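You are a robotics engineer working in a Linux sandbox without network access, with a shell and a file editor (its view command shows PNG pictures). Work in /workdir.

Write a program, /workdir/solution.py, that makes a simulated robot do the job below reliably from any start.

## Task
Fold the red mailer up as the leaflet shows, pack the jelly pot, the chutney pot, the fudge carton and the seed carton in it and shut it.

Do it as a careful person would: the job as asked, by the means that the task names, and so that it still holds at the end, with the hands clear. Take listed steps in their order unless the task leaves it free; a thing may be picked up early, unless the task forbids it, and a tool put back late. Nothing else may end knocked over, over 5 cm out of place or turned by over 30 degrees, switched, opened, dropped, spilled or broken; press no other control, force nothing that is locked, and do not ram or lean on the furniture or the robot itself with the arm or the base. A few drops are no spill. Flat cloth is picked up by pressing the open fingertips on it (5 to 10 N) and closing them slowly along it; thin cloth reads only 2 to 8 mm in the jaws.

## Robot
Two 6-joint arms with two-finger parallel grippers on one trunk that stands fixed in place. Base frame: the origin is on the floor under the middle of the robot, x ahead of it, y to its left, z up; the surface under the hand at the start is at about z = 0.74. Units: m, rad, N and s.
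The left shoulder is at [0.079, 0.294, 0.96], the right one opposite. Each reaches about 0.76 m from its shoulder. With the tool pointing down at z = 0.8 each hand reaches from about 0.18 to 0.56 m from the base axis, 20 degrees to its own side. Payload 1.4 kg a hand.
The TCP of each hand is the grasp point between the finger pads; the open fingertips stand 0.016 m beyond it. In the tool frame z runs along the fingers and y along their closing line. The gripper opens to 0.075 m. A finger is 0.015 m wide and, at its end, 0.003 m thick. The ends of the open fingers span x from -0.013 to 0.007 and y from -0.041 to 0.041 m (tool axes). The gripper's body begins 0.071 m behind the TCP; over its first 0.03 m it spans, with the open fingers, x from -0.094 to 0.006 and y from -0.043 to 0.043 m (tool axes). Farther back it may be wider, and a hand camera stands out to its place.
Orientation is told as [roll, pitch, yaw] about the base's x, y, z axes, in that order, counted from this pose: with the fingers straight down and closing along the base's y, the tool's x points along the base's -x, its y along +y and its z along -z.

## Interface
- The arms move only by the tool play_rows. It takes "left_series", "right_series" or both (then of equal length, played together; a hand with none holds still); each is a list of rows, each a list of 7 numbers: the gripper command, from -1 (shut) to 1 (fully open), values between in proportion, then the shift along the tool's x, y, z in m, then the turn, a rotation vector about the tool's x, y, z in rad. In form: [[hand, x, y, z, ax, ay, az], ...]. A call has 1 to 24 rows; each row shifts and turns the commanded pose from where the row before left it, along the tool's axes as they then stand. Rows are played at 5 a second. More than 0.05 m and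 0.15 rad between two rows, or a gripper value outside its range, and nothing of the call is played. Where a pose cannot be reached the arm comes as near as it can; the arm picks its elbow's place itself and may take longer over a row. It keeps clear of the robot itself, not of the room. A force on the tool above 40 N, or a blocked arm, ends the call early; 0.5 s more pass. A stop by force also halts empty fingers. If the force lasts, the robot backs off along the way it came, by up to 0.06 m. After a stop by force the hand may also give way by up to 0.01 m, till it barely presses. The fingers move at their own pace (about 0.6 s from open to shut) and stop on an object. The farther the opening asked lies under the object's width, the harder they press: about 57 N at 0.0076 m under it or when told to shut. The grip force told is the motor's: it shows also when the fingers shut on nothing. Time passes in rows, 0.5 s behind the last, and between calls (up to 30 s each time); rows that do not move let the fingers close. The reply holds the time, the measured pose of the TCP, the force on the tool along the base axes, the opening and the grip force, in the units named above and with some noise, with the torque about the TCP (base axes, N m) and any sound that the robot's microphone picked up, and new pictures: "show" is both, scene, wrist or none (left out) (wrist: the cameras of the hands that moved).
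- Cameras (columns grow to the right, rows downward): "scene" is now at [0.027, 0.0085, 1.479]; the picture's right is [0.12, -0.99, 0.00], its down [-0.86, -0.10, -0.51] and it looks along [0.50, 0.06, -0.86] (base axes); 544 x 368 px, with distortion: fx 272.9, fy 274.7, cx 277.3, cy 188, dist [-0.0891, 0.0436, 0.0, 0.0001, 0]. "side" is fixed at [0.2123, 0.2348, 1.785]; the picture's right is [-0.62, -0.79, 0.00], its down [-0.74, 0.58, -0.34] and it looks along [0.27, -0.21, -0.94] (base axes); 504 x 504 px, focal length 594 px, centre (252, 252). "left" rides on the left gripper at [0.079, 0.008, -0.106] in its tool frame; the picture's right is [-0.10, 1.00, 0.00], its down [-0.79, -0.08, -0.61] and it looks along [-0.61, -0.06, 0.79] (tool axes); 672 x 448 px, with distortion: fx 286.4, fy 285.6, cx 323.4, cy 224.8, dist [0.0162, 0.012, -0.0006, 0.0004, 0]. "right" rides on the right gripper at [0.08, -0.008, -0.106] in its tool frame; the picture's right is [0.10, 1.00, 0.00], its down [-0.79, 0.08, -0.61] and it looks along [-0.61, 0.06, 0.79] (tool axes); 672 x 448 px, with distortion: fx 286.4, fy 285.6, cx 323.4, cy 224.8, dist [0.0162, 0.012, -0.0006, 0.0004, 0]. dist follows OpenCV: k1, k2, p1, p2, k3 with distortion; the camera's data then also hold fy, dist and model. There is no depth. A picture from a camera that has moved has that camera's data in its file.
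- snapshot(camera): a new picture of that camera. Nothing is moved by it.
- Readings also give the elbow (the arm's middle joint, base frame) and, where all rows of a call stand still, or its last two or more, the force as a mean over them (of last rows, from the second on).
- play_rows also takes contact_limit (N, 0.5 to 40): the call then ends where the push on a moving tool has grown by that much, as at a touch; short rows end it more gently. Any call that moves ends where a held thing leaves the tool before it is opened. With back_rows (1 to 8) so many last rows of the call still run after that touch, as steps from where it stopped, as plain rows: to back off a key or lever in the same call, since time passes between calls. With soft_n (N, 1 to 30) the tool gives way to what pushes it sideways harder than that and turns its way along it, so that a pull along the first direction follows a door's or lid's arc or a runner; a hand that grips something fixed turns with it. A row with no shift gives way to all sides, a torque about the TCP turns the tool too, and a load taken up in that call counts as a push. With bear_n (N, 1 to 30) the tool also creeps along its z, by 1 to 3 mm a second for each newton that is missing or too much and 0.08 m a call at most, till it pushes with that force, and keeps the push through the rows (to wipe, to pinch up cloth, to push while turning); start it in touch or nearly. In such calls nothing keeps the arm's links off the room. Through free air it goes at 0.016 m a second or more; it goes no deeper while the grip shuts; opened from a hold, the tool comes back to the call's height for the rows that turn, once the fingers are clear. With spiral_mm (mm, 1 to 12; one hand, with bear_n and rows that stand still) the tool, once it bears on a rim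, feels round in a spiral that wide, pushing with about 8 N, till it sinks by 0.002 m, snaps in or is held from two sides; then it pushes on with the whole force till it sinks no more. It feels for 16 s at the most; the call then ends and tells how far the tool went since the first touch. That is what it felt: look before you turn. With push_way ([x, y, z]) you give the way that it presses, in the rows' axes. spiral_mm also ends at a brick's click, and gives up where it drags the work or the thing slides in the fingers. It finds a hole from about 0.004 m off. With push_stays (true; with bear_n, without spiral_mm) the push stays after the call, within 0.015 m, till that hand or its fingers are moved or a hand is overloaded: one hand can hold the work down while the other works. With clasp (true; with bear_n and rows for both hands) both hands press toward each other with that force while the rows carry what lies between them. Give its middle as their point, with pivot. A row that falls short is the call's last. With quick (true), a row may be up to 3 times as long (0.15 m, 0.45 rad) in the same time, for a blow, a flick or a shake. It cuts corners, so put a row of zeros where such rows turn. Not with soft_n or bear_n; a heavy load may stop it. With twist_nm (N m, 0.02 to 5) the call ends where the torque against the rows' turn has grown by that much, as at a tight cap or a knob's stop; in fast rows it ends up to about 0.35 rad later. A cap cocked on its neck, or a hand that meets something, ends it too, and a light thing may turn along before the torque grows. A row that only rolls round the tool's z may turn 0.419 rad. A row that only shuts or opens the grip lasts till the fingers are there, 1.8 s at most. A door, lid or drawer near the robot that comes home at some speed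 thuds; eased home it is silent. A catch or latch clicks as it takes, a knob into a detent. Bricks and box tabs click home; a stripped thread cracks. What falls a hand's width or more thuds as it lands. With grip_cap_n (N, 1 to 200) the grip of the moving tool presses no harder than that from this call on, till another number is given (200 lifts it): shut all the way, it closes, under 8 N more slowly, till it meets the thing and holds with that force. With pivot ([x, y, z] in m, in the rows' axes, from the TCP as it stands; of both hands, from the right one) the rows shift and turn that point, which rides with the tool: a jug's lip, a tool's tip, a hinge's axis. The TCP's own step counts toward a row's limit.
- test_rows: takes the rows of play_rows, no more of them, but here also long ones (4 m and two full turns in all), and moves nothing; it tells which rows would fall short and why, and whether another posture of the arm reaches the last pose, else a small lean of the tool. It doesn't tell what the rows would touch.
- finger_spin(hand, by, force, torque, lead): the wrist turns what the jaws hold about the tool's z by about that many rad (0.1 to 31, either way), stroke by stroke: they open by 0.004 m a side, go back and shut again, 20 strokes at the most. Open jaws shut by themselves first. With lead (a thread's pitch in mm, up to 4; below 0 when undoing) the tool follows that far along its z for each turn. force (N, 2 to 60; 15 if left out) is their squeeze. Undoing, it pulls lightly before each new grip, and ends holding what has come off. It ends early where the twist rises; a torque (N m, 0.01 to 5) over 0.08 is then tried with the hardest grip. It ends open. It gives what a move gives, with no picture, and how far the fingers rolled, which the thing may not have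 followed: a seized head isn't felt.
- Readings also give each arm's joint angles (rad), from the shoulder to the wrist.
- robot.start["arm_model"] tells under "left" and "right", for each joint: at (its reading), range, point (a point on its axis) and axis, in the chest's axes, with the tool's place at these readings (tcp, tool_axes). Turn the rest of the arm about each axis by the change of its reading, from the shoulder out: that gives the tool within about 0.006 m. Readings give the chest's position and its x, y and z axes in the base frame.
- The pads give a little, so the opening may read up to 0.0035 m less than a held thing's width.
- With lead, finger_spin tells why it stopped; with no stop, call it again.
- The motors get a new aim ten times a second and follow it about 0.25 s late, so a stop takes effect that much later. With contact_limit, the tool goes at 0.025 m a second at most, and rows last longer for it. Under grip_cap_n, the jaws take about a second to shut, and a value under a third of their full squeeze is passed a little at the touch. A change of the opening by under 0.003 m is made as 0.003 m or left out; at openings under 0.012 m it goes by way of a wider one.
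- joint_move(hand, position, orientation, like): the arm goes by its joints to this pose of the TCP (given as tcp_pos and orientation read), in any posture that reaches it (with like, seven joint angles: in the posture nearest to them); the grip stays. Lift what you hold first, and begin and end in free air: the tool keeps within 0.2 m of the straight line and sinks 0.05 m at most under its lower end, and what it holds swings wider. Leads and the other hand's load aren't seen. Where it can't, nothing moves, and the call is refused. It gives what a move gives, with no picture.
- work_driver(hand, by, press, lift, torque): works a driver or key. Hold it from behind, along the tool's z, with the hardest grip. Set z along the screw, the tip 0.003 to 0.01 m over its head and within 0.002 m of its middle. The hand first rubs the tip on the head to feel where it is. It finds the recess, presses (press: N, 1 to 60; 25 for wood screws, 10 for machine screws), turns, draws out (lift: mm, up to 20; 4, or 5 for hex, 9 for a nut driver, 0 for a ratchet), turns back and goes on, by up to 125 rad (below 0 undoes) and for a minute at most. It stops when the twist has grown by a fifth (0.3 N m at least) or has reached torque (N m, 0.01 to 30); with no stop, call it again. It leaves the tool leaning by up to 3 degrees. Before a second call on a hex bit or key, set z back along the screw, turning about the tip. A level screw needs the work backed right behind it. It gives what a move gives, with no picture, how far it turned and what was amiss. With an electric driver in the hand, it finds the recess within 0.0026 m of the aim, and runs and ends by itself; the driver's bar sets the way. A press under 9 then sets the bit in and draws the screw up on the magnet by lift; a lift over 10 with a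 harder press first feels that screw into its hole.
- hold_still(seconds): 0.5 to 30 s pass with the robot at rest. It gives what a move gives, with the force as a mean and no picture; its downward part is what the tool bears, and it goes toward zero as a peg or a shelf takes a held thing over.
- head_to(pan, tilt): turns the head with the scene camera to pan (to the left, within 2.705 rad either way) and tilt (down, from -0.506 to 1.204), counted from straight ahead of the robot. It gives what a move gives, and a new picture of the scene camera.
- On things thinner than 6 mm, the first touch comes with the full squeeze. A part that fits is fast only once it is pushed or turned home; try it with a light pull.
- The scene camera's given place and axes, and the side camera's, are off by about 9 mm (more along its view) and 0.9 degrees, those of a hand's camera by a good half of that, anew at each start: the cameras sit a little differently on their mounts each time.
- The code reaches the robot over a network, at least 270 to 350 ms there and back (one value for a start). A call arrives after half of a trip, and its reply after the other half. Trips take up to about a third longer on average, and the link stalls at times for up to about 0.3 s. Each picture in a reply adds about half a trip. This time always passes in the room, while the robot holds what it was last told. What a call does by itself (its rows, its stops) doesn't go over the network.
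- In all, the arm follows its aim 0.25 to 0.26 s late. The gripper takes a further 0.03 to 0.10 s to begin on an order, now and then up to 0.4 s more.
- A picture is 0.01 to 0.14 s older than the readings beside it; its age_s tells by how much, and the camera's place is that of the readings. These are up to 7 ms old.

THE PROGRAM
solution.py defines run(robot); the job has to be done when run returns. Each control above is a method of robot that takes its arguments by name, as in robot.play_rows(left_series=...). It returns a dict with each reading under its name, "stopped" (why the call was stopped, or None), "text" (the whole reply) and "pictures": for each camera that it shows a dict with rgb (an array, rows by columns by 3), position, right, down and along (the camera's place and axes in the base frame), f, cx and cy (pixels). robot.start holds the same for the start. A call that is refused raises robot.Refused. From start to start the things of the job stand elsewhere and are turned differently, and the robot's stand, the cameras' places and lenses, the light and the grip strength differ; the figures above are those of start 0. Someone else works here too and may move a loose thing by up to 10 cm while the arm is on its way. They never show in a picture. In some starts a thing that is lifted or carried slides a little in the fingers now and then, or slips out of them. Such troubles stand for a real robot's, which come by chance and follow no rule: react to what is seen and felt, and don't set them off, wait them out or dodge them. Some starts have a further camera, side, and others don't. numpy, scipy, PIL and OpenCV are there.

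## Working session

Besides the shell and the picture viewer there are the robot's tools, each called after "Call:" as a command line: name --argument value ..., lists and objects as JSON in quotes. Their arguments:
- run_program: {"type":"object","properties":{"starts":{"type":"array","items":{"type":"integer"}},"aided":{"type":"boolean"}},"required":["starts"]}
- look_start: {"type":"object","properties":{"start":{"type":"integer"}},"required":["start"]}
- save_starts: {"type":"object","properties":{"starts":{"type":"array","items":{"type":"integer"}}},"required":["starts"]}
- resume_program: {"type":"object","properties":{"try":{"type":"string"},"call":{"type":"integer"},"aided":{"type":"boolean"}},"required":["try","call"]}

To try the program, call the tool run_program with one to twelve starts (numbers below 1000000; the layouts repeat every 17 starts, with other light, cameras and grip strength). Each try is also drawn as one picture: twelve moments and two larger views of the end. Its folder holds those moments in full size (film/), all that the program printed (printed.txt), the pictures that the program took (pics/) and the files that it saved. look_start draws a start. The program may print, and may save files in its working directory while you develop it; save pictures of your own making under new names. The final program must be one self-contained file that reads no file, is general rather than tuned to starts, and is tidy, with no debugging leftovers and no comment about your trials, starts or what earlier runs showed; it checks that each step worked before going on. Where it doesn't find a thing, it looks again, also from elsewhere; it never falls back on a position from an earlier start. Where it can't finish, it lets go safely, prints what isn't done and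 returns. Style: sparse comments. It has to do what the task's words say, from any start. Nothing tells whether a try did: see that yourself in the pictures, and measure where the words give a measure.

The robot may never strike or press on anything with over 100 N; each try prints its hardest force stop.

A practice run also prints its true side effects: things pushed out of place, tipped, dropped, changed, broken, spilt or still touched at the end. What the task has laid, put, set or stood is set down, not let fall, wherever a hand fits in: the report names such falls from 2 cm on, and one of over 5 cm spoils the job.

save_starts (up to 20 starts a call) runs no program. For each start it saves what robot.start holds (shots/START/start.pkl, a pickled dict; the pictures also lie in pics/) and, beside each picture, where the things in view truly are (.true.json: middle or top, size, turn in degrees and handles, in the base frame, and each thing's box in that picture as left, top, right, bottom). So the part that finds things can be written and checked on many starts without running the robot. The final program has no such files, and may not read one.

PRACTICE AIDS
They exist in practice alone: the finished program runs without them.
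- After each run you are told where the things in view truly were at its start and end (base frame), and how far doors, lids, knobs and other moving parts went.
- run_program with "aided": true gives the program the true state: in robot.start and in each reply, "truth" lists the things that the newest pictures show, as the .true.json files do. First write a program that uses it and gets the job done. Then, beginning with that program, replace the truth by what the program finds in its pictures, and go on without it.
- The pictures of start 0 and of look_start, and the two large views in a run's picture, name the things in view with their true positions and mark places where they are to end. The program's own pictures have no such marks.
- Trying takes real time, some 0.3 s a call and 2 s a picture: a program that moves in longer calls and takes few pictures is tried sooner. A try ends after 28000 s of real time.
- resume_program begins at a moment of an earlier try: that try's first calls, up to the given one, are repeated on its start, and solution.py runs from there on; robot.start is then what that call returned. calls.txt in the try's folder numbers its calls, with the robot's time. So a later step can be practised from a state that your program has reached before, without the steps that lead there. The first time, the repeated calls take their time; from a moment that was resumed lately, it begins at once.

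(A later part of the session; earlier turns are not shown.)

```bash
cd /workdir && cat src/fold.py src/motion.py src/scene.py
```

```text
def behind(out, hinge, r, angle, off=0.):
    """A point at r from a hinge of the base, off behind a wall that stands at this angle."""
    return out * (hinge + r * cd(angle) + off * sd(angle)) + UP * (CARD / 2 + r * sd(angle) - off * cd(angle))


class Folding(Dragging):
    """Raises the front and back walls while the blank lies crosswise."""

    def crosswise(self):
        """The hand at the front wall, the hand at the lid, and the way to the robot in the mailer's frame."""
        return ('right', 'left', -U) if cd(self.box.yaw) > 0 else ('left', 'right', U)

    def pad(self, out, side, tip, tilt, gap=.07, forward=0, finger=1):
        """The open hand with its outer (1) or inner (-1) fingertip at tip."""
        along = leaning(out, tilt) * cd(forward) - side * sd(forward)
        return (*self.pose(tip + finger * (UP * sd(tilt) - out * cd(tilt)) * gap / 2, along, side), gap)

    def pushing(self, hand, pose, tip, force):
        """The command for a pose in which the hand pushes at tip with that force, both in the mailer's frame."""
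        return (*loaded(hand, *pose[:2], self.box.world(tip), self.box.R @ force), *pose[2:])

    def finger(self, hand, tip, along, camera, force=0 * U):
        return self.pushing(hand, (*self.pose(tip, along, camera), 0), tip, force)

    def press(self, hand, tip, along, camera, force=17, high=.04):
        """Holds the mailer down with a shut hand."""
        a = self.arms
        self.approach(hand, lambda: self.finger(hand, tip + UP * high, along, camera))
        a.move(hand, self.pose(tip + UP * (high - .025), along, camera))
        a.settle(hand)
        self.holds[hand] = 'base'
        a.move(hand, self.pose(tip, along, camera), self.finger(hand, tip, along, camera, -UP * force), step=.01)
        say(self, 'press', [hand])  #D

    def on_panel(self, name, point, **angles):
        """Where a point of the flat blank is with hinges at these angles, and its panel's turn."""
        R, shift = frames({**self.box.ang, **self.known, **angles})[name]
        return R @ np.asarray(point, float) + shift, R

    def at_flap(self, hand, name, at, angle, along, camera):
        """The shut hand behind the point `at` of a flap that stands at this angle."""
        return self.finger(hand, self.on_panel(name, (*at, -.0035), **{name: angle})[0], along, camera)

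    def push_flap(self, hand, name, at, force, stages, harder=0.):
        """Folds a flap through stages (angle, fingers, camera) with about that force, and that much harder at the end.
        It pushes more where the hand falls behind. Returns how hard the flap pushed back at each angle."""
        a, m, extra, felt = self.arms, self.box, np.zeros(3), {}
        for k, (angle, *turn) in enumerate(stages + stages[-1:] * (2 if harder else 1)):
            tip, R = self.on_panel(name, (*at, -.0035), **{name: angle})
            bent = np.clip((angle - m.ang[name]) / (12 + max(0, m.ang[name]) / 2), 0, 1)
            a.move(hand, self.finger(hand, tip, *turn, R[:, 2] * (force * bent + harder * (k >= len(stages))) + extra), step=.012)
            say(self, f'{name} {angle:.0f} {np.round(tip * 1e3)}', [hand])  #D
            extra += .8 * a.lacking(hand, m.world(tip)) @ m.R * (bent > 0)
            extra *= min(1, (force + 1.5) / (np.linalg.norm(extra) + 1e-9))
            felt[angle] = a.push(hand) @ m.R @ R[:, 2]
        return felt

    def bend(self, hand, name, at, force, stages, seconds, harder=0.):
        """Overfolds a flap, lets the crease take a set, and backs off as the flap springs back."""
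        felt = self.push_flap(hand, name, at, force, stages, harder)
        self.wait(seconds)
        say(self, 'held', [hand])  #D
        self.arms.move(hand, *[self.at_flap(hand, name, at, *stage) for stage in stages[::-1] if stage[0] > stages[-1][0] / 2 - 22], step=.02)
        return felt

    def fold(self, name, least, act, expected):
        self.until(lambda: self.box.ang[name] > least, act, f'the fold "{name}" does not stay', expected)

    def prise(self):
        """Lifts the lid by friction on its far edge till its creases keep it off the table. True if it held."""
        a, (_, hand, near) = self.arms, self.crosswise()

        def at(beyond, angle, up, along=0., down=0.):
            tip = behind(V, .059, .2255 + beyond, angle, CARD / 2) + UP * up
            return self.pushing(hand, self.pad(V, near, tip, 11 - 1.2 * angle), tip, -along * (V * cd(angle) + UP * sd(angle)) - down * UP)

        self.travel(hand, at(.012, 0, .04))
        a.move(hand, at(.012, 0, .012))
        a.settle(hand)
        a.move(hand, *[at(.012, 0, 0, down=3)] * 2, step=.006)
        floor = self.box.local(a.point(hand))[2] - .035 * sd(11)
        a.move(hand, at(-.012, 0, floor, down=3.2), at(-.005, 0, floor, along=6, down=3.2), step=.006)
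        say(self, 'push', [hand])  #D
        a.move(hand, *[at(-.005, x, 0, along=6) for x in np.linspace(0, 32, 9)], step=.012)
        say(self, 'up', [hand])  #D
        self.wait(3)
        held = a.push(hand) @ self.box.R @ V < -2.5
        a.move(hand, at(.025, 32, 0), step=.02)
        self.look(dict(lid=6 if held else 1))
        say(self, 'prised', [hand])  #D
        return held

    def raise_lid(self):
        a, (f, b, near) = self.arms, self.crosswise()
        self.press(f, vec(0, -.025, CARD), leaning(-V, 47), near)
        self.look()
        if not any(self.prise() for _ in range(4)):
            raise Mishap('the lid does not come off the table')
        self.travel(b, self.pad(V, near, V * .31 + UP * .04, 48))
        a.move(b, self.pad(V, near, V * .303 + UP * .012, 48))
        a.settle(b)
        a.move(b, *[self.pad(V, near, vec(0, v, .004), 48) for v in (.303, .25)], step=.008)
        say(self, 'under', [b])  #D
        arc = [self.pad(V, near, behind(V, .059, .19, x, .003), min(48, 98 - .8 * x)) for x in range(10, 91, 10)]
        a.move(b, *arc, step=.025)
        self.wait(4)
        say(self, 'raised', [b])  #D
        a.move(b, *arc[:3:-1], self.pad(V, near, behind(V, .059, .26, 45), 45), step=.025)
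        self.let_go(f, .03)

    def see_saw(self):
        """Tips the blank by its lid to get a finger under the front wall."""
        a, (f, b, near) = self.arms, self.crosswise()

        def on_lid(angle):
            return self.finger(b, behind(V, .059, .15, angle, -.005), leaning(V, 25) - .2 * near, near)

        def low(v, z):
            return self.finger(f, near * .022 + vec(0, v, z), leaning(-V, 55), near)

        self.travel(f, low(-.15, .03))
        a.move(f, low(-.15, .012))
        self.travel(b, on_lid(self.box.ang['back'] + 40))
        a.move(b, *[on_lid(x) for x in (60, 45, 30, 15)], step=.015)
        say(self, 'tipped')  #D
        a.move(f, low(-.085, .008), step=.015)
        a.move(b, *[on_lid(x) for x in (30, 50, 75)], step=.015)
        self.look(dict(front=28))

    def front_wall(self):
        a, (f, b, near) = self.arms, self.crosswise()
        turn, u = (leaning(-V, 55), near), .022 * near[0]
        if self.box.ang['front'] < 30:
            self.see_saw()
        else:
            self.travel(f, self.at_flap(f, 'front', (u, -.14), 20, *turn))
        self.press(b, vec(u, .005, CARD), leaning(V, 25) - .15 * near, near, 15, .06)
        self.look(dict(front=max(30, self.box.ang['front'])))
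        if self.box.ang['front'] < 12:
            raise Mishap('the finger is not under the front wall')
        a.move(f, self.at_flap(f, 'front', (u, -.104), 18, *turn), step=.012)
        self.bend(f, 'front', (u, -.104), 5.3, [(x, *turn) for x in (35, 52, 69, 86, 103, 121, 138, 152)], 15, harder=4)
        a.move(f, self.at_flap(f, 'front', (u, -.15), 40, *turn))
        self.let_go(b, .09)

    def behind_lid(self, *angles):
        return [(x, leaning(V, np.clip(125 - .8 * x, 15, 55)), self.crosswise()[2]) for x in angles]

    def under_lid(self, r, angle):
        return self.at_flap(self.crosswise()[1], 'back', (0, .059 + r), *self.behind_lid(angle)[0])

    def raise_back_wall(self):
        a, (f, b, near) = self.arms, self.crosswise()
        self.travel(b, self.under_lid(.265, 9))
        a.move(b, self.under_lid(.26, 5.5), step=.01)
        a.settle(b)
        a.move(b, *[self.under_lid(*x) for x in ((.255, 4), (.245, 3.7), (.23, 4), (.2, 5), (.2, 20), (.2, 38))], step=.02)
        self.look()
        self.press(f, vec(0, .01, CARD), leaning(-V, 25) - .15 * near, near, 14, .06)
        self.look()
        a.move(b, *[self.under_lid(*x) for x in ((.2, 43), (.2, 58), (.195, 72), (.14, 72), (.1, 70))], step=.02)
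        say(self, 'under', [b])  #D
        self.bend(b, 'back', (0, .149), 2.4, self.behind_lid(78, 92, 104), 3)
        a.move(b, self.under_lid(.1, 55), self.under_lid(.11, 35), step=.02)
        self.let_go(f, .08)

    def back_wall(self):
        """Overfolds the back wall, with the other hand as a stop at the front."""
        a, (f, b, near) = self.arms, self.crosswise()

        def block(v, z, force=0):
            return self.finger(f, near * .022 + vec(0, v, z), leaning(-V, 55), near, -UP * force)

        self.travel(b, self.under_lid(.11, 35))
        self.approach(f, lambda: block(-.095, .02))
        a.move(f, block(-.066, .01))
        a.settle(f)
        a.move(f, block(-.066, .002), block(-.066, .002, 6), step=.008)
        say(self, 'block')  #D
        self.bend(b, 'back', (0, .117), 3.8, self.behind_lid(55, 72, 89, 106, 126, 148), 15)
        a.play({b: [self.under_lid(.11, 50)], f: [block(-.07, .012), block(-.12, .04)]})

    def end_walls(self):
        self.fold('back', 26, self.raise_lid, dict(back=33, lid=10))
        self.fold('front', 80, self.front_wall, dict(front=87, fearL=-14, fearR=-14))
        self.fold('back', 43, self.raise_back_wall, dict(back=50))
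        self.fold('back', 77, self.back_wall, dict(back=83, lid=8))


TIP = vec(0, 0, .016)
OPEN = .075
PLAY = np.radians([.18, .04, .03, .03, .05, .07])
LEAD = np.radians([.17, .6, .4, .28, .37, .3]) + PLAY


def sd(deg):
    return np.sin(np.radians(deg))


def cd(deg):
    return np.cos(np.radians(deg))


def tool(tip, along, camera, at=TIP):
    """The TCP pose that puts the hand's point `at` on tip, with the fingers along and the camera toward camera."""
    z = unit(along)
    x = unit(camera - z * (z @ camera))
    R = np.c_[x, np.cross(z, x), z]
    return tip - R @ at, R


class Trouble(Exception):
    """The job cannot go on."""


class Mishap(Trouble):
    """A step went wrong and may be tried again."""


class Arms:
    """Plays ways, lists of (position, axes) or (position, axes, opening), leading each joint by its friction."""

    def __init__(self, robot):
        self.robot, self.now, self.clicks = robot, robot.start, 0
        self.aim, self.sent, self.lead, self.trail = {}, {}, {}, {hand: [] for hand in SIDE}
        for hand in SIDE:
            self.anew(hand)
        self.gap = {h: min(OPEN, self.opening(h)) for h in SIDE}

    def anew(self, hand):
        self.lead[hand] = np.zeros(6)
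        self.aim[hand], self.sent[hand] = self.pose(hand), self.reading(hand)

    def note(self, reply):
        self.now = reply
        self.clicks += str(reply.get('heard')).count('click')

    def reading(self, hand):
        return (np.array(self.now[hand + '_tcp_pos'], float),
                Rot.from_euler('xyz', self.now[hand + '_orientation']).as_matrix() @ R0)

    def joints(self, hand):
        return ik(hand, *self.reading(hand), off=AS_TOLD)[0] - PLAY * self.lead[hand] / LEAD

    def pose(self, hand):
        return fk(hand, self.joints(hand))

    def point(self, hand, at=TIP):
        p, R = self.pose(hand)
        return p + R @ at

    def opening(self, hand):
        return self.now[hand + '_finger_gap']

    def _steps(self, ways, step, turn):
        at = {h: (*self.aim[h], self.gap[h]) for h in ways}
        out = {h: [] for h in ways}
        for k in range(max(len(w) for w in ways.values())):
            to = {h: (*w[min(k, len(w) - 1)], at[h][2])[:3] for h, w in ways.items()}
            spin = {h: logr(at[h][1].T @ to[h][1]) for h in ways}
            low = any((p + R @ TIP)[2] < TABLE + .035 for p, R, _ in to.values())
            most = min(step, .017) if low else step
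            n = max(max(np.linalg.norm(to[h][0] - at[h][0]) / most, np.linalg.norm(spin[h]) / turn) for h in ways)
            n = max(1, int(np.ceil(n - 1e-6)))
            for h in ways:
                (p, R, _), (p1, R1, gap) = at[h], to[h]
                a, b = p + R @ TIP, p1 + R1 @ TIP
                for f in np.arange(1, n + 1) / n:
                    Rf = R @ rotv(spin[h] * f)
                    out[h].append((a + (b - a) * f - Rf @ TIP, Rf, gap))
            at = to
        return out

    def _row(self, hand, p, R, gap):
        q = ik(hand, p, R)[0]
        self.lead[hand] = np.clip(self.lead[hand] + np.clip(2 * (q - ik(hand, *self.aim[hand])[0]), -LEAD, LEAD), -LEAD, LEAD)
        (p0, A), (p1, B) = self.sent[hand], fk(hand, q + self.lead[hand], off=AS_TOLD)
        shift, spin = [v * min(1, most / (np.linalg.norm(v) + 1e-9)) for v, most in ((A.T @ (p1 - p0), .049), (logr(A.T @ B), .148))]
        self.aim[hand], self.gap[hand], self.sent[hand] = (p, R), gap, (p0 + A @ shift, A @ rotv(spin))
        return [float(a) for a in (np.clip(2 * gap / OPEN - 1, -1, 1), *shift, *spin)]

    def play(self, ways, step=.033, turn=.125, carrying=False, **options):
        steps, k = self._steps(ways, step, turn), 0
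        while k < len(next(iter(steps.values()))):
            series = {h + '_series': [self._row(h, *r) for r in rows[k:k + 24]] for h, rows in steps.items()}
            self.note(self.robot.play_rows(**series, **options))
            k += 24
            why = self.now['stopped'] or 'out of reach' * ('out of reach' in self.now['text'])
            if why:
                for h in SIDE:
                    if h in ways or f'({h} hand)' in why:
                        self.anew(h)
                emptied = re.search(r'in row (\d+)[^:]*: the held thing left', why)
                if carrying or not emptied:
                    raise Mishap(why.split(';')[0])
                k += int(emptied[1]) - 25
        for h in ways:
            self.trail[h].append((*self.pose(h), self.gap[h]))

    def align(self, hand):
        """Takes the place where the hand hangs in free air for the one that it was sent to."""
        self.aim[hand], self.sent[hand] = self.pose(hand), fk(hand, self.joints(hand) + self.lead[hand], off=AS_TOLD)

    def settle(self, hand, within=.002, **options):
        """Makes up, in free air, for what the hand stands off its aim."""
        for _ in range(2):
            p, R = self.aim[hand]
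            if np.linalg.norm(p + R @ TIP - self.point(hand)) > within:
                self.align(hand)
                self.move(hand, (p, R), (p, R), **options)

    def move(self, hand, *way, **options):
        self.play({hand: list(way)}, **options)

    def swing(self, hand, *corners):
        """A way through sets of joint angles, along which the joints turn evenly."""
        q0, way, self.trail[hand] = ik(hand, *self.aim[hand])[0], [], []
        for q1 in corners:
            Q = np.linspace(q0, q1, 9)
            p, R = fk(hand, Q)
            steps = np.linalg.norm(np.diff(p, axis=0), axis=1) / .031, [np.linalg.norm(logr(A.T @ B)) / .12 for A, B in zip(R, R[1:])]
            way += list(zip(*fk(hand, np.linspace(q0, q1, int(8 * np.max(steps)) + 2)[1:]))) + [fk(hand, q1)]
            q0 = q1
        return way

    def raised(self, hand, by):
        p, R = self.pose(hand)
        return p + UP * by, R

    def lacking(self, hand, tip):
        """The force that would bring the fingertips from where they are to tip."""
        J = jacobian(hand, self.joints(hand), self.point(hand))[:3]
        return np.linalg.solve(J / KP @ J.T + np.eye(3) / 1500, tip - self.point(hand))

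    def push(self, hand):
        """The force that the fingertips put on things, from how far the joints lag."""
        q = self.joints(hand)
        trust = 1 / vec(.45, 1.2, .6, .07, .07, .05)
        J = jacobian(hand, q, self.point(hand))[:3].T * trust[:, None]
        return np.linalg.lstsq(J, KP * (ik(hand, *self.sent[hand], off=AS_TOLD)[0] - self.lead[hand] - q) * trust, rcond=None)[0]


def tints(colour):
    return -np.diff(np.log(colour + 6), axis=-1)


def wood_tint(view):
    """The table's tint and brightness in this picture."""
    colour, seen = top_view(view, np.arange(.3, .6, .01), np.arange(-.55, .55, .01), TABLE)
    colour = colour[seen & (redness(colour) < .45) & (tints(colour)[..., 1] > .25)]
    return (np.median(tints(colour), 0), np.median(colour[:, 1])) if len(colour) > 20 else (vec(.25, .45), 110.)


class Table:
    """The top's near and side edges, and the two ends of the leaflet's foot."""

    def __init__(self, view, cell=.004):
        xs, ys = np.arange(.1, .9, cell), np.arange(-.8, .8, cell)
        colour, seen = top_view(view, xs, ys, TABLE)
        tint, bright = wood_tint(view)
        off, lit = tints(colour) - tint, colour[..., 1] / bright
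        wood = (np.abs(off) < (.1, .17)).all(2) & (lit > .3)
        pale = (off[..., 1] < -.2) & (lit > .9)
        seen &= redness(colour) < RED

        def edge(places, wood, lit, seen):
            """The first of the places where the wood ends or suddenly gets darker."""
            both = seen[3:] & seen[:-3]
            gone = ((~wood[3:] | (lit[3:] < .75 * lit[:-3])) & both).sum(1) > .6 * np.maximum(both.sum(1), 16)
            return places[2 + np.argmax(np.r_[gone[:-1], True])]

        rows, columns = np.flatnonzero(xs < .37)[::-1], np.abs(ys) < .4
        self.near = edge(xs[rows], *[a[rows][:, columns] for a in (wood, lit, seen)])
        rows = (xs > .35) & (xs < .8)
        self.left, self.right = [edge(ys[c], *[a[rows].T[c] for a in (wood, lit, seen)])
                                 for c in (np.flatnonzero(ys > .47), np.flatnonzero(ys < -.47)[::-1])]
        pale &= (xs > .5)[:, None] & (ys < self.left - .03) & (ys > self.right + .03)
        _, parts, stats, _ = cv2.connectedComponentsWithStats(pale.astype(np.uint8))
        self.foot = np.array([(.9, self.right), (.9, self.left)])
        if len(stats) > 1 and stats[1:, 4].max() * cell ** 2 > .008:
            sheet = parts == 1 + stats[1:, 4].argmax()
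            hull = cv2.convexHull(np.argwhere(sheet))[:, 0] * cell + (xs[0], ys[0])
            hull = cv2.approxPolyDP(hull.astype(np.float32), .012, True)[:, 0]
            ends = [e for e in np.stack([hull, np.roll(hull, 1, 0)], 1) if abs(e[0, 1] - e[1, 1]) > .2]
            if ends:
                self.foot = min(ends, key=lambda e: e[:, 0].sum()).astype(float)
                self.foot = self.foot[self.foot[:, 1].argsort()]

    def far(self, y):
        """How far ahead the top is free."""
        (x0, y0), (x1, y1) = self.foot
        return np.interp(y, (y0 - .1, y0 - .03, y1 + .03, y1 + .1), (.9, x0, x1, .9))

    def holds(self, p, rim=0.):
        x, y = p[..., 0], p[..., 1]
        return (x > self.near + rim) & (x < self.far(y) - rim) & (y < self.left - rim) & (y > self.right + rim)


# Length, width, height; the label's half sizes; the tints of the rim round it and of the sides, against the wood.
GOODS = {'jelly pot': ((.044, .044, .032), (.0165, .0165), (-.06, .17), (-.03, .2)),
         'chutney pot': ((.044, .044, .032), (.0165, .0165), (-.5, .02), (-.35, .05)),
         'fudge carton': ((.06, .034, .02), (.025, .0115), (-.18, -.25), (-.1, -.14)),
         'seed carton': ((.056, .038, .018), (.023, .012), (-.42, -.07), (-.32, .04))}
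LABEL = (-.22, -.355)


def outline(name, half, yaw):
    turn = np.radians(np.arange(0, 360, 15))
    shape = np.c_[np.cos(turn), np.sin(turn)] if 'pot' in name else np.array([(1, 1), (1, -1), (-1, -1), (-1, 1)])
    return (shape * half) @ rz(yaw)[:2, :2].T


def match_good(view, name, near, goods, reach=.02, cell=.00125):
    """How badly a good's picture fits near a point (0: perfectly, 1: like bare wood), its place and its yaw.
    What the other known goods cover does not count."""
    (length, width, height), label, rim, sides = GOODS[name]
    half, top = int(.062 / cell), near + UP * height
    grid = np.arange(-half - int(reach / cell), half + int(reach / cell) + 1) * cell
    colour, seen = top_view(view, top[0] + grid, top[1] + grid, top[2])
    seen = seen.astype(np.uint8)
    for other in goods.keys() - {name}:
        (at, yaw), size = goods[other], vec(*GOODS[other][0])
        rays = outline(other, size[:2] / 2 + .002, yaw) + (at - view.p)[:2]
        cast = np.vstack([rays * (view.p - top)[2] / ((view.p - at)[2] - z) for z in (0, size[2])]) + (view.p - top)[:2]
        cv2.fillConvexPoly(seen, cv2.convexHull(np.round((cast[:, ::-1] - grid[0]) / cell).astype(np.int32)), 0)
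    tint = np.clip(tints(colour) - wood_tint(view)[0], -.55, .3)
    picture = np.dstack([tint, (tint ** 2).sum(2), np.ones(seen.shape)]) * (seen & (redness(colour) < RED + .1))[..., None]
    foot, blur = (view.p - top)[:2] * height / (view.p[2] - near[2]), np.linalg.norm(view.p - top) / view.f[0] / cell

    def paint(layers):
        drawn = np.zeros((2 * half + 1, 2 * half + 1, 2), np.float32)
        for points, value in layers:
            cv2.fillConvexPoly(drawn, cv2.convexHull(np.round((points[:, ::-1] / cell + half) * 16).astype(np.int32)), value, shift=4)
        return drawn

    def at(yaw):
        shape, around = [outline(name, (length / 2 + d, width / 2 + d), yaw) for d in (0, .007)]
        skirt = np.r_[shape, shape + foot * (.25 if 'pot' in name else 1)]
        model = cv2.GaussianBlur(paint([(skirt, sides), (shape, rim), (outline(name, label, yaw), LABEL)]), (0, 0), .9 * blur)
        layers = [(np.r_[around, around + foot], 0 if 'pot' in name else 1)]
        window = paint(layers + [(np.r_[shape, around - .007 * unit(foot)], 1)])[..., :1]
        strength = (model ** 2).sum(2, keepdims=True)
        weights = np.dstack([-2 * model, np.ones(window.shape), .4 * strength]) * window / (strength * window).sum()
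        miss = .6 + cv2.matchTemplate(picture.astype(np.float32), weights.astype(np.float32), cv2.TM_CCORR)
        i, j = np.unravel_index(miss.argmin(), miss.shape)
        return miss[i, j], near + (grid[i + half], grid[j + half], 0), yaw

    best = min(map(at, [0] if 'pot' in name else range(0, 180, 15)), key=lambda b: b[0])
    return best if 'pot' in name else min(map(at, best[2] + np.arange(-8, 9, 2)), key=lambda b: b[0])


def within_reach(p):
    return np.hypot(p[0] - .06, abs(p[1]) - .3) < .68


def find_goods(view, table, names, found, cell=.003):
    """Adds to found the places and yaws of those of the named goods that the picture shows on the table."""
    xs, ys = np.arange(table.near, .8, cell), np.arange(table.right, table.left, cell)
    colour, seen = top_view(view, xs, ys, TABLE + .025)
    tint, bright = wood_tint(view)
    pale = seen & (tints(colour)[..., 1] < tint[1] - .17) & (colour[..., 1] > .8 * bright) & (redness(colour) < tint[0] - .08)
    _, _, stats, middles = cv2.connectedComponentsWithStats(cv2.morphologyEx(pale.astype(np.uint8), cv2.MORPH_CLOSE, np.ones((3, 3))))
    spots = [vec(xs[int(i)], ys[int(j)], TABLE) for (j, i), area in zip(middles, stats[:, 4] * cell ** 2) if 2e-4 < area < .005]
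    spots = [spot for spot in spots if table.holds(spot, .015) and within_reach(spot)]
    while True:
        tries = [(*match_good(view, name, spot, found, cell=.002), name) for spot in spots for name in names if name not in found]
        tries = [t for t in tries if t[0] < .35 and all(np.linalg.norm(t[1] - other) > .032 for other, _ in found.values())]
        if not tries:
            return
        _, at, yaw, name = min(tries, key=lambda t: t[0])
        found[name], spots = (at, yaw), [spot for spot in spots if np.linalg.norm(spot - at) > .02]
```

```bash
cd /workdir && cat src/debug.py exp/y4.py mk2.sh mkfinal.sh lg mark; cat src/plan.py; ls runs | tail -30
```

```text
import time, pickle, os, traceback, glob
np.set_printoptions(precision=3, suppress=True, linewidth=200)
STD = ('t:', 'left_', 'right_', 'chest', 'head', 'left joints', 'right joints', 'stops so far')
TRUE_NAME = {'front': 'front wall', 'back': 'back wall', 'lid': 'lid', 'tuck': 'tuck flap'}
for _n, _s in (('R', 'right'), ('L', 'left')):
    for _a, _b in (('fear', 'front ear'), ('bear', 'back ear'), ('outer', 'outer wall'), ('top', 'wall top'), ('inner', 'inner wall'), ('wing', 'lid wing')):
        TRUE_NAME[_a + _n] = _s + ' ' + _b
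_print, AGAIN, SPY = print, [], []


def print(*a, show=False):
    """Details go to log.txt; only headlines to the reply."""
    with open('log.txt', 'a') as f: _print(*a, file=f)
    if show: _print(*a)
    if str(a[0]).startswith('Trying'): AGAIN.append(SPY[0].n)


def _plain(v):
    if isinstance(v, (Mailer, Table)): return (type(v).__name__, v.__dict__)
    return v


class Spy:
    """Wraps the robot: logs replies and keeps the truth."""
    def __init__(s, robot):
        s._r = robot; s.start = robot.start; s.Refused = robot.Refused; s.T = {}; s.n = 0; s.t = 0; s.job = None; s.told = {}; s.gauge = (np.eye(3), np.zeros(3), 0); s.fresh = set(); s.wrong = []
        s.note(robot.start, 'start'); SPY.append(s)
    def note(s, r, name):
        for t in r.get('truth') or []: s.T[t['name']] = t; s.fresh.add(t['name'])
        s.t = r.get('t', s.t)
        r = dict(r); r['text'] = r.get('text', '')[:400] if r.get('stopped') else ''; r.pop('arm_model', None)
        with open('log.pkl', 'ab') as f: pickle.dump(dict(n=s.n, call=name, r=r), f)
        if s.job: s.keep()
    def keep(s, **more):
        a = s.job.arms; keep = {k: _plain(v) for k, v in s.job.__dict__.items() if k not in ('robot', 'arms')}
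        d = dict(t=s.t, n=s.n, arms=(a.aim, a.sent, a.lead, a.gap), trail=a.trail, clicks=a.clicks, T=s.T, job=keep, off=OFF, gauge=s.gauge, **more)
        with open('state.pkl', 'ab') as f: pickle.dump(d, f)
        if 'mark' in more:
            with open(f"mark_{s.t:.1f}.pkl", 'wb') as f: pickle.dump({**d, 'tcp': [a.now[h + '_tcp_pos'] for h in SIDE]}, f)
    def __getattr__(s, name):
        f = getattr(s._r, name)
        def g(**kw):
            r = f(**kw); s.n += 1; s.note(r, name)
            if name in ('play_rows', 'hold_still'):
                extra = [l[:150] for l in r['text'].split('\n') if l and not l.startswith(STD)]
                if extra: print(f'  >>#{s.n}', extra)
            return r
        return g
    def ang(s):
        return {k: s.T['red mailer ' + v]['now'] for k, v in TRUE_NAME.items() if 'red mailer ' + v in s.T}
    def true(s, p): return s.gauge[0] @ np.asarray(p, float) + s.gauge[1]
    def mailer(s):
        t = s.T['red mailer']; yaw = t['yaw'] + s.gauge[2]; tilt = t['tilt'] if t['tilt'] > 6 else 0
        o = s.true(vec(*t['centre'][:2], TABLE)) - rz(yaw) @ V * .059 * (1 - cd(tilt))
        return Mailer(o, yaw, {**s.ang(), 'base': tilt})
    def set_gauge(s, m):
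        if 'red mailer' in s.T:
            t = s.T['red mailer']; d = wrap(m.yaw - t['yaw'], 180); s.gauge = (rz(d), m.o - rz(d) @ vec(*t['centre'][:2], TABLE), d)
    def angles(s):
        new = {k: a for k, a in s.ang().items() if abs(a - s.told.get(k, 0)) > 1.4}; s.told.update(new)
        return ' '.join(f"{k}={a:.0f}" for k, a in new.items())


def say(job, tag='', hands=SIDE, at=TIP, show=False):
    s, a, m = job.robot, job.arms, job.box
    o = f'#{s.n} {tag} '
    for h in hands:
        o += f"{h[0]}{np.round(m.local(a.point(h, at)) * 1e3).astype(int)} F{np.round(m.R.T @ a.push(h), 1)} g{a.opening(h) * 1e3:.0f} "
    if 'red mailer' in s.T:
        t = s.T['red mailer']
        o += f"| M{np.round(m.local(s.true(t['centre'])) * 1e3).astype(int)} y{wrap(t['yaw'] + s.gauge[2] - m.yaw, 180):.0f} t{t['tilt']} | {s.angles()}"
    print(o, show=show)


def begin(cls, robot):
    """When resumed: takes up the state that the earlier try had at that moment."""
    j = cls(Spy(robot)); j.robot.job = j; t = robot.start['t']
    if t > .3:
        names = [f for dt in (0, .1, -.1) for pat in ('marks/*', 'runs/*/mark') for f in sorted(glob.glob(f'/workdir/{pat}_{t + dt:.1f}.pkl'))[::-1]]
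        ds = [pickle.load(open(f, 'rb')) for f in names]
        d = next(d for d in ds if np.abs(np.array(d['tcp']) - [robot.start[h + '_tcp_pos'] for h in SIDE]).max() < .002)
        j.arms.trail, j.arms.clicks = d['trail'], d['clicks']
        j.arms.aim, j.arms.sent, j.arms.lead, j.arms.gap = d['arms']; j.robot.T = {**d['T'], **j.robot.T}; j.robot.gauge = d['gauge']; j.robot.n = d['n']; j.resumed = d['mark']
        for c in OFF: OFF[c][:] = d['off'][c]
        for k, v in d['job'].items():
            if isinstance(v, tuple) and v and isinstance(v[0], str) and v[0] in ('Mailer', 'Table'):
                o = object.__new__(globals()[v[0]]); o.__dict__.update(v[1]); v = o
            if k != 'resumed': setattr(j, k, v)
        if d.get('synthetic'):
            j.arms = Arms(j.robot); j.box = j.robot.mailer()
        j.robot.angles()
    return j


def stages(j, steps, upto=None):
    """Runs (name, function) steps, from the resumed one on; marks a moment to resume at before each."""
    names = [n for n, _ in steps]; t0 = time.time(); heads = []
    try:
        for name, f in steps[names.index(j.resumed) if getattr(j, 'resumed', None) else 0:]:
            j.wait(.5); j.robot.keep(mark=name); heads.append(f'{name}@{j.robot.n}'); print('==', heads[-1])
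            f()
            if name == upto: break
    except Exception as e:
        print(traceback.format_exc()); heads.append(f'FAILED #{j.robot.n} {e!r}')
    print(' '.join(heads), f'| again {AGAIN} wrong {j.robot.wrong} t {j.robot.t:.0f} real {time.time() - t0:.0f}', ' '.join(f'{k}={a:.0f}' for k, a in j.robot.ang().items() if abs(a) > 2), show=True)


class Truthful:
    """Runs the tracker, logs its errors and, with FALLBACK, replaces what is badly wrong by the truth."""
    def look(s, *guesses):
        prior = s.box; r = s.robot; r.fresh = set(); t0 = time.process_time()
        super().look(*guesses)
        free, *others = guesses or [{}]
        if 'red mailer' not in r.T:
            r.keep(look=free, others=others, truth=_plain(s.box), prior=_plain(prior), fresh=set())
            print(f"  look#{r.n} share {s.box.share:.2f}", s.box.o[:2], f'{s.box.yaw:.1f}', ' '.join(f'{k}={a:.0f}' for k, a in s.box.ang.items() if abs(a - prior.ang[k]) > 3)); return
        T, m = r.mailer(), s.box
        fresh = {k for k, v in TRUE_NAME.items() if 'red mailer ' + v in r.fresh} | {'base'}
        r.keep(look=free, others=others, truth=_plain(T), prior=_plain(prior), fresh=fresh)
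        d, y = T.local(m.o) * 1e3, wrap(m.yaw - T.yaw, 180)
        bad = {k: m.ang[k] - T.ang[k] for k in fresh if abs(m.ang[k] - T.ang[k]) > 6}
        wrong = [k for k, e in bad.items() if abs(e) > 16 and k[:3] not in ('top', 'inn')]; lost = np.abs(d).max() > 7 or abs(y) > 4
        print(f"  look#{r.n} d[{d[0]:.0f} {d[1]:.0f}] y{y:.1f} sh{m.share:.2f} {time.process_time() - t0:.0f}s", ' '.join(f'{k}={T.ang[k]:.0f}{e:+.0f}' for k, e in bad.items()), 'WRONG' * bool(wrong or lost))
        if wrong or lost:
            r.wrong.append(r.n)
            if FALLBACK: s.box = Mailer(*((T.o, T.yaw) if lost else (m.o, m.yaw)), {**m.ang, **{k: T.ang[k] for k in (fresh if lost else bad)}})
FALLBACK = True


class T(Truthful, Closing): pass
UPTO = None
FALLBACK = False
def run(robot):
    j = begin(T, robot); L, R = 'left', 'right'
    def cal(): j.calibrate(); j.robot.set_gauge(j.box)
    stages(j, [('cal', cal), ('room', j.make_room), ('drag', j.drag), ('ends', j.end_walls), ('ears', j.ears),
               ('sideL', lambda: j.side_wall(L, j.hold_ear)), ('sideR', lambda: j.side_wall(R, j.hold_side)),
               ('pack', j.pack_all), ('flaps', j.fold_lid_flaps), ('shut', j.shut_lid), ('end', lambda: 0)], UPTO)
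#!/bin/bash
cd /workdir/src; cat kin.py model.py track.py scene.py motion.py plan.py job.py goods.py drag.py fold.py walls.py pack.py lid.py debug.py ../"$1" > ../solution.py; cd ..; python3 -m py_compile solution.py
#!/bin/bash
cd /workdir/src; cat kin.py model.py track.py scene.py motion.py plan.py job.py goods.py drag.py fold.py walls.py pack.py lid.py main.py | grep -v '  #D$' > ../solution.py; cd ..; python3 -m py_compile solution.py
#!/bin/bash
# lg run from to : compact log
sed -n "/== $2/,/== ${3:-zzzz}/p" runs/$1/log.txt | cut -c1-210 | sed 's/  */ /g; s/\[ /[/g; s/\. / /g; s/\.\]/]/g; s/ y-\?0 t0//; s/M\[-\?[01] -\?[01] [012]\] |//'
#!/usr/bin/env python3
# mark RUN N STAGE : makes call N of that try a moment to resume at
import sys,pickle,os
def unp(f):
    out=[]
    with open(f,'rb') as f:
        while f.peek(1): out.append(pickle.load(f))
    return out
run,n,stage=sys.argv[1],int(sys.argv[2]),sys.argv[3]
S=unp(f'/workdir/runs/{run}/state.pkl')
d=dict([d for d in S if d['n']==n][-1]); e=[e for e in unp(f'/workdir/runs/{run}/log.pkl') if e['n']==n][-1]
nxt=[x for x in S if x['n']==n+1]
if nxt: d['job']=nxt[0]['job']
d.update(mark=stage,tcp=[e['r'][h+'_tcp_pos'] for h in ('left','right')]); d.setdefault('trail',dict(left=[],right=[])); d.setdefault('clicks',0); d['job'].setdefault('holds',{})
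os.makedirs('/workdir/marks',exist_ok=True); pickle.dump(d,open(f"/workdir/marks/{run}_{d['t']:.1f}.pkl",'wb')); print(run,n,e['call'],d['t'],d['job']['holds'])


# Solids are boxes with rounded edges: middle, axes, half sizes, rounding.
TOP = (vec(.6, 0, TABLE - .1), np.eye(3), vec(.45, .9, .1), 0)
TRUNK = (vec(.03, 0, .885), np.eye(3), vec(.13, .4, .045), .012)
NEIGHBOURS = [(vec(.5, s * .95, TABLE), np.eye(3), vec(.5, .28, .15), 0) for s in (1, -1)]
LINKS = ((2, 3, .045), (3, 4, .04))
LEVER = vec(.42, .42, .36, .25, .2, .12)
MARGIN = .02


def bounds(points, R, rounding=0.):
    low, high = (points @ R).min(0), (points @ R).max(0)
    return R @ (low + high) / 2, R, (high - low) / 2, rounding


def panel_solids(m):
    out = {}
    for name, (R, t) in frames(m.ang).items():
        flat = np.array([(u, v, w) for u, v in PANELS[name][3] for w in (0, CARD)])
        out[name] = bounds(m.world(flat @ R.T + t), m.R @ R)
    return out


def good_solid(name, at, yaw):
    size = vec(*GOODS[name][0])
    return at + UP * size[2] / 2, rz(yaw), size / 2, 0


def leaflet_solid(foot):
    across = unit(np.r_[foot[1] - foot[0], 0])
    slope = unit(np.cross(across, UP) + UP)
    ends = np.c_[foot, [TABLE, TABLE]] + np.outer((-.02, .02), across)
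    return bounds(np.r_[ends, ends + .35 * slope], np.c_[slope, across, np.cross(slope, across)], .004)


def arm_solids(hand, q, gap):
    """An arm as the other one must avoid it; the robot itself keeps the two further apart than they could be."""
    p, R, links = fk(hand, q, True)
    out = [bounds(hull, R, .004 if k < 4 else .018) for k, hull in enumerate(hand_hulls(p, R, gap))]
    for i, j, radius in ((1, 2, .05), *LINKS):
        along = unit(links[j][0] - links[i][0])
        axes = np.c_[along, links[1][1], np.cross(along, links[1][1])]
        out.append(bounds(np.array([links[i][0], links[j][0]]), axes, radius + .018))
    return out


def hand_points(gap):
    out = []
    for hull in hand_hulls(np.zeros(3), np.eye(3), gap):
        grid = hull.reshape(2, 2, 2, 3)
        for axis in range(3):
            ends = np.moveaxis(grid, axis, 0)
            n = int(np.linalg.norm(ends[1] - ends[0], axis=-1).max() / .027) + 2
            grid = np.moveaxis(np.linspace(ends[0], ends[1], n), 0, axis)
        out.append(grid.reshape(-1, 3))
    return np.vstack(out)


class Space:
    """The room that a hand has among solids; load: points of what it holds, in the tool's frame."""

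    def __init__(self, hand, gap, solids, load=()):
        self.hand, self.points = hand, np.vstack([hand_points(gap), *load])
        self.radii = np.r_[np.full(len(self.points), .002), np.repeat([r for *_, r in LINKS], 6)]
        self.middle, self.axes, self.half, self.rounding = map(np.array, zip(*solids))

    def gaps(self, Q):
        """The distance from each solid, for each set of joint angles."""
        p, R, links = fk(self.hand, Q, True)
        arm = [np.linspace(links[i][0], links[j][0], 6, axis=1) for i, j, _ in LINKS]
        pts = np.concatenate([p[:, None] + self.points @ R.transpose(0, 2, 1), *arm], 1).astype(np.float32)
        out = []
        for middle, axes, half in zip(self.middle, self.axes, self.half):
            beyond = np.maximum(np.abs((pts - middle) @ axes) - half, 0)
            out.append((np.sqrt(np.einsum('...i,...i', beyond, beyond)) - self.radii).min(1))
        return np.array(out).T - self.rounding

    def room(self, *poses):
        """The least room, in m, that the hand has at these poses; a joint's end counts too."""
        Q, free = zip(*[ik(self.hand, *pose[:2]) for pose in poses])
        return min(self.gaps(np.array(Q)).min(), .2 * (min(free) - .02))

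    def route(self, q0, q1):
        """The corners of a short free way in joint space, or None. Near its ends it may pass closer."""
        hand, ends, rng = self.hand, np.array([q0, q1]), np.random.default_rng(0)
        tight, tips = self.gaps(ends), fk(hand, ends)[0]
        tight = np.minimum(.7 * tight, tight - .001)

        def between(a, b, step):
            return np.linspace(a, b, int(np.linalg.norm((b - a) * LEVER) / step) + 2)[1:]

        def toward(a, b):
            """The free part of the straight way from a to b, and whether that is all of it."""
            Q = between(a, b, .012)
            gone = np.linalg.norm(fk(hand, Q)[0][:, None] - tips, axis=2)
            free = (self.gaps(Q) > np.minimum((tight + .25 * gone[..., None]).min(1), MARGIN)).all(1)
            return (Q, True) if free.all() else (Q[:max(0, free.argmin() - 1)], False)

        def grow(tree, target):
            way = min(tree, key=lambda way: np.linalg.norm((way[-1] - target) * LEVER))
            Q, there = toward(way[-1], target)
            tree += [way + [q] for q in Q[::-1][::5][::-1]]
            return there

        def shortened(way):
            out, left = way[:1], [q for a, b in zip(way, way[1:]) for q in between(a, b, .04)]
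            while left:
                k = next((k for k in range(len(left) - 1, 0, -1) if toward(out[-1], left[k])[1]), 0)
                out, left = out + [left[k]], left[k + 1:]
            return out

        if toward(q0, q1)[1]:
            return [q1]
        trees = [[q0]], [[q1]]
        backs = [(k, *ik(hand, p + way * d, R)) for d in (.05, .11, .18) for k, (p, R) in enumerate(zip(*fk(hand, ends)))
                 for way in (UP, -R[:, 2], vec(0, SIDE[hand], .3))]
        spread = np.linspace(.05, .2, 300)[:, None] * (1, .7, .7, .7, .7, .4) / LEVER
        Q = q0 + (q1 - q0) * rng.uniform(0, 1, (300, 1)) + rng.normal(0, spread)
        Q = np.clip(Q, np.maximum(Q_LO + .06, (-9, -9, .55, -9, -9, -9)), Q_HI - .06)
        for k, target in [(k, q) for k, q, room in backs if room > .03] + [(i % 2, q) for i, q in enumerate(Q)]:
            grow(trees[k], target)
            if grow(trees[1 - k], trees[k][-1][-1]):
                return shortened(shortened(trees[0][-1] + trees[1][-1][-2::-1])[::-1])[-2::-1]
        return None
067_start31
067_start33
068_start35
068_start36
068_start38
068_start39
068_start40
068_start41
068_start43
068_start44
068_start49
068_start50
069_start200
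069_start201
069_start202
069_start203
069_start204
069_start205
069_start206
069_start207
069_start208
069_start209
070_start201
070_start202
070_start210
070_start211
070_start212
070_start213
070_start214
070_start215
```

```bash
cd /workdir && ./lg 070_start201 pack flaps | cut -c1-190; ./lg 070_start213 pack flaps | cut -c1-190; cat tmp/gt.py tmp/st.py
```

```text
== pack@518
jelly pot miss 0.12435776 [-0.003 -0.004 0 ] 0 26.61795585226713 35
jelly pot miss 0.109234124 [0.003 0 0 ] 0 26.61795585226713 35
#534 at good [-2.851 -0.282 -2.711] l[-513 123 8] F[0.5 -1.3 2.5] g72 | M[10 27 1] y3 t0 | front=90 lid=-16
#535 gripped l[-514 122 6] F[1.2 -2.5 4.6] g43 | M[10 27 1] y3 t0 | 
 look#537 d[0 1] y-0.4 sh0.77 0s 
#542 down 9 l[-37 34 21] F[0.2 2.1 -4.7] g43 |  
jelly pot packed 56 [-0.03 0.035] [-0.032 0.032 0.019]
chutney pot miss 0.11129889 [0.001 0.003 0 ] 0 44.07275290414439 22
chutney pot miss 0.10900918 [0 -0.001 0 ] 0 44.07275290414439 22
#558 at good [-2.711 -3.306 -2.417] l[-470 -53 8] F[-0.3 0.2 0.5] g72 |  
#559 gripped l[-469 -54 6] F[-0.2 -0.6 3.3] g43 |  
 look#561 d[1 3] y-0.3 sh0.78 0s 
#564 down -0 l[-46 -20 11] F[-0 0.2 -0.2] g43 | M[-1 -3 1] | 
chutney pot packed 143 [-0.043 -0.015] [-0.045 -0.016 0.019]
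fudge carton miss 0.06590569 [-0.003 -0.005 0 ] -2 298 28
fudge carton miss 0.07563901 [0.001 -0.001 0 ] 2 296 28
#577 at good [-2.021 -0.923 1.422] r[478 -189 6] F[-1.1 -1 3.6] g62 | M[-1 -3 1] | 
#578 gripped r[480 -192 6] F[-1.2 -0.1 2.6] g34 | M[-1 -3 1] | 
 look#580 d[0 4] y-0.4 sh0.79 0s 
#584 down 10 r[48 8 17] F[-0.2 2.1 -5 ] g34 | M[0 -4 1] | 
fudge carton packed 217 [0.049 0.006] [0.048 0.003 0.013]
seed carton miss 0.1786083 [-0.001 -0.004 0 ] 0 336 28
seed carton miss 0.19440871 [0 0.001 0 ] 0 336 28
#597 at good [0.551 0.09 1.481] r[432 -81 6] F[0.8 1.5 -3.4] g66 | M[0 -4 1] | 
#598 gripped r[433 -81 5] F[-0.1 0.4 -0.8] g38 | M[0 -4 1] | 
 look#600 d[0 3] y-0.3 sh0.78 0s 
#603 down 30 r[-5 15 35] F[-1.2 4.5 -10.9] g38 | M[0 -3 1] | 
#607 down 30 r[-9 11 35] F[-1.4 5 -11.3] g38 | M[0 -3 1] | 
#612 down 4 r[435 -81 6] F[0.4 1 -2.9] g38 | M[0 -3 1] | 
Trying again: the seed carton does not go down
 at <lambda>:1894 pack:1884 carry:1240 set_down:1229
 look#621 d[0 3] y-0.5 sh0.81 0s 
seed carton miss 0.17891553 [-0.003 -0.003 0 ] 1 337 28
seed carton miss 0.1930632 [0 0 0] 0 338 28
#632 at good [-0.271 -0.841 1.071] r[435 -80 5] F[0.3 0.7 -1.6] g66 | M[0 -3 1] y1 t0 | 
#633 gripped r[436 -80 5] F[0 0.7 -1.3] g38 | M[0 -3 1] y1 t0 | 
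 look#635 d[0 4] y-0.5 sh0.80 0s 
#639 down 30 r[-4 14 35] F[-1.2 4 -9.9] g38 | M[0 -4 1] | 
#643 down 28 r[-9 10 34] F[-1.2 4.4 -9.9] g38 | M[0 -4 1] | 
#647 down 2 r[435 -82 4] F[1 2.3 -5 ] g38 | M[0 -4 1] | 
Trying again: the seed carton does not go down
 at <lambda>:1894 pack:1884 carry:1240 set_down:1229
 look#656 d[0 4] y-0.6 sh0.80 0s 
seed carton miss 0.17368355 [-0.003 -0.003 0 ] 0 339 28
seed carton miss 0.18946436 [0.001 0 0 ] 0 339 28
#665 at good [-2.413 -0.255 1.037] r[435 -84 5] F[0.1 0.4 -0.5] g66 | M[0 -4 1] y1 t0 | 
#666 gripped r[435 -84 5] F[-0.2 0.3 -0 ] g38 | M[0 -4 1] y1 t0 | 
 look#668 d[0 4] y-0.4 sh0.79 0s 
#671 down 30 r[-3 15 35] F[-1.8 5.3 -12.4] g38 | M[0 -4 1] | 
#674 down 30 r[-9 11 35] F[-1.2 5 -11.1] g38 | M[0 -3 1] | 
#678 down 3 r[434 -84 5] F[0.5 1.4 -3 ] g38 | M[0 -3 1] | 
Trying again: the seed carton does not go down
 at <lambda>:1894 pack:1884 carry:1240 set_down:1229
 look#687 d[0 2] y-0.5 sh0.80 0s 
seed carton miss 0.16981271 [-0.003 -0.003 0 ] 2 339 28
seed carton miss 0.19332507 [0 0 0] 0 341 28
#695 at good [0.713 -1.562 1.037] r[437 -82 5] F[0.3 0.8 -2 ] g66 | M[0 -2 1] | 
#696 gripped r[438 -80 5] F[-0.4 -0.1 -0 ] g38 | M[0 -2 1] | 
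 look#698 d[0 3] y-0.5 sh0.82 0s 
#702 down 28 r[-3 9 33] F[-1.1 4 -9.1] g38 | M[0 -3 1] | 
#706 down 24 r[-12 14 29] F[-0.3 1.7 -6.1] g38 | M[-7 7 1] y-1 t0 | 
seed carton packed 79 [-0.007 0.001] [-0.015 0.003 0.029]
== flaps@712
== pack@519
 look#528 d[1 1] y-0.7 sh0.74 0s innerL=86+8 topL=93-7 
#531 pinch l[1 -59 28] F[0.4 0.1 -1.7] g2 |  front=90 topL=93
#532 turned l[0 -61 28] F[0.3 0.3 -1.5] g2 | M[-2 -2 2] | 
 look#537 d[1 -1] y0.2 sh0.72 0s 
jelly pot miss 0.13113073 [0.003 0.004 0 ] 0 62.09259132873433 35
jelly pot miss 0.17499554 [0.003 0.001 0 ] 0 62.09259132873433 35
#548 at good [0.534 1.629 0.68 ] l[-456 -99 11] F[0.7 -0.4 1 ] g72 |  
#549 gripped l[-455 -99 10] F[0.6 -0.4 0.5] g43 |  
 look#551 d[1 -1] y0.2 sh0.72 0s innerL=86+8 topL=93-7 
#553 down -1 l[-48 29 11] F[0.1 -0.3 0.7] g43 |  
jelly pot packed 70 [-0.049 0.017] [-0.05 0.017 0.019]
chutney pot miss 0.09826028 [0.003 0 0 ] 0 24.213646947295665 22
chutney pot miss 0.10284951 [0.001 0 0 ] 0 24.213646947295665 22
#567 at good [1.942 0.529 2.541] l[-451 3 13] F[-0.2 0 -0.9] g72 | M[-3 -1 1] y-1 t0 | 
#568 gripped l[-451 2 11] F[-0.1 -0.1 -0.1] g43 | M[-3 -1 1] y-1 t0 | 
 look#570 d[1 0] y0.4 sh0.73 0s topL=93-7 innerL=86+8 
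#574 down 4 l[-41 -24 15] F[-0.2 0.9 -2.9] g43 |  
chutney pot packed 89 [-0.039 -0.027] [-0.04 -0.032 0.019]
fudge carton miss 0.08534348 [-0.003 -0.003 0 ] 0 268 28
fudge carton miss 0.09835303 [0 0.001 0 ] 0 268 28
#589 at good [-2.597 1.336 -0.313] r[470 -65 5] F[0.2 0.3 -0.2] g62 |  
#590 gripped r[471 -64 5] F[-0 0 0.5] g34 |  
 look#592 d[1 -0] y0.3 sh0.75 0s 
#596 down 5 r[51 6 11] F[-0.3 0.6 -2.1] g34 |  
fudge carton packed 275 [0.051 0.002] [0.05 0.006 0.013]
seed carton miss 0.18053335 [-0.001 -0.002 0 ] -3 324 28
seed carton miss 0.1869531 [0 0 0] 2 321 28
#610 at good [1.618 -1.736 1.704] r[544 16 6] F[0.3 0.3 -1.2] g66 |  
#611 gripped r[544 16 5] F[-0.2 -0.3 0.1] g38 |  
 look#613 d[1 -0] y0.2 sh0.75 0s 
#618 down 10 r[-3 9 15] F[-0.3 0.5 -3.3] g38 |  
seed carton packed 219 [-0.001 0.002] [-0.004 0 0.012]
== flaps@624
# gt.py RUN name hand from to : where a good truly is, with the hand
exec(open('/workdir/dev.py').read())
run,name,hand,a,b=sys.argv[1:6]; L=load(run)
for e in L:
    if int(a)<=e['n']<=int(b) and e['state']:
        d=e['state']; G=d['gauge']
        for c in OFF: OFF[c][:]=d['off'][c]
        t=[t for t in e['r'].get('truth') or [] if t['name'].startswith(name)]; A=arms_of(e)
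        print(e['n'],e['call'][:5],f"{e['r']['t']:.1f}",np.round((A.point(hand)-UP*TABLE)*1e3),f"g{A.opening(hand)*1e3:.0f}",np.round(A.push(hand),1),*[(np.round((G[0]@t['centre']+G[1]-UP*TABLE)*1e3),t['yaw'],t['tilt']) for t in t],e['r'].get('heard') or '',e['r'].get('stopped') or '')
import os
os.environ['SRC']='kin model track scene motion plan job goods drag fold walls pack lid'
exec(open('/workdir/dev.py').read())
def say(*a,**k): pass
def unplain(v):
    if isinstance(v, tuple) and v and isinstance(v[0], str) and v[0] in ('Mailer', 'Table'):
        o = object.__new__(globals()[v[0]]); o.__dict__.update(v[1]); return o
    return v
_logs={}
def job_at(run,n,cls=None):
    if run not in _logs: _logs[run]=load(run)
    e=[e for e in _logs[run] if e['n']==n][-1]; d=e['state']
    for c in OFF: OFF[c][:]=d['off'][c]
    j=(cls or LAST)(types.SimpleNamespace(start=e['r']))
    j.arms.aim,j.arms.sent,j.arms.lead,j.arms.gap=d['arms']
    for k,v in d['job'].items(): setattr(j,k,unplain(v))
    j.T=d['T']
    return j
LAST=[globals()[n] for n in ('Folding','Walls','Packing','Closing') if n in globals()][-1]
```

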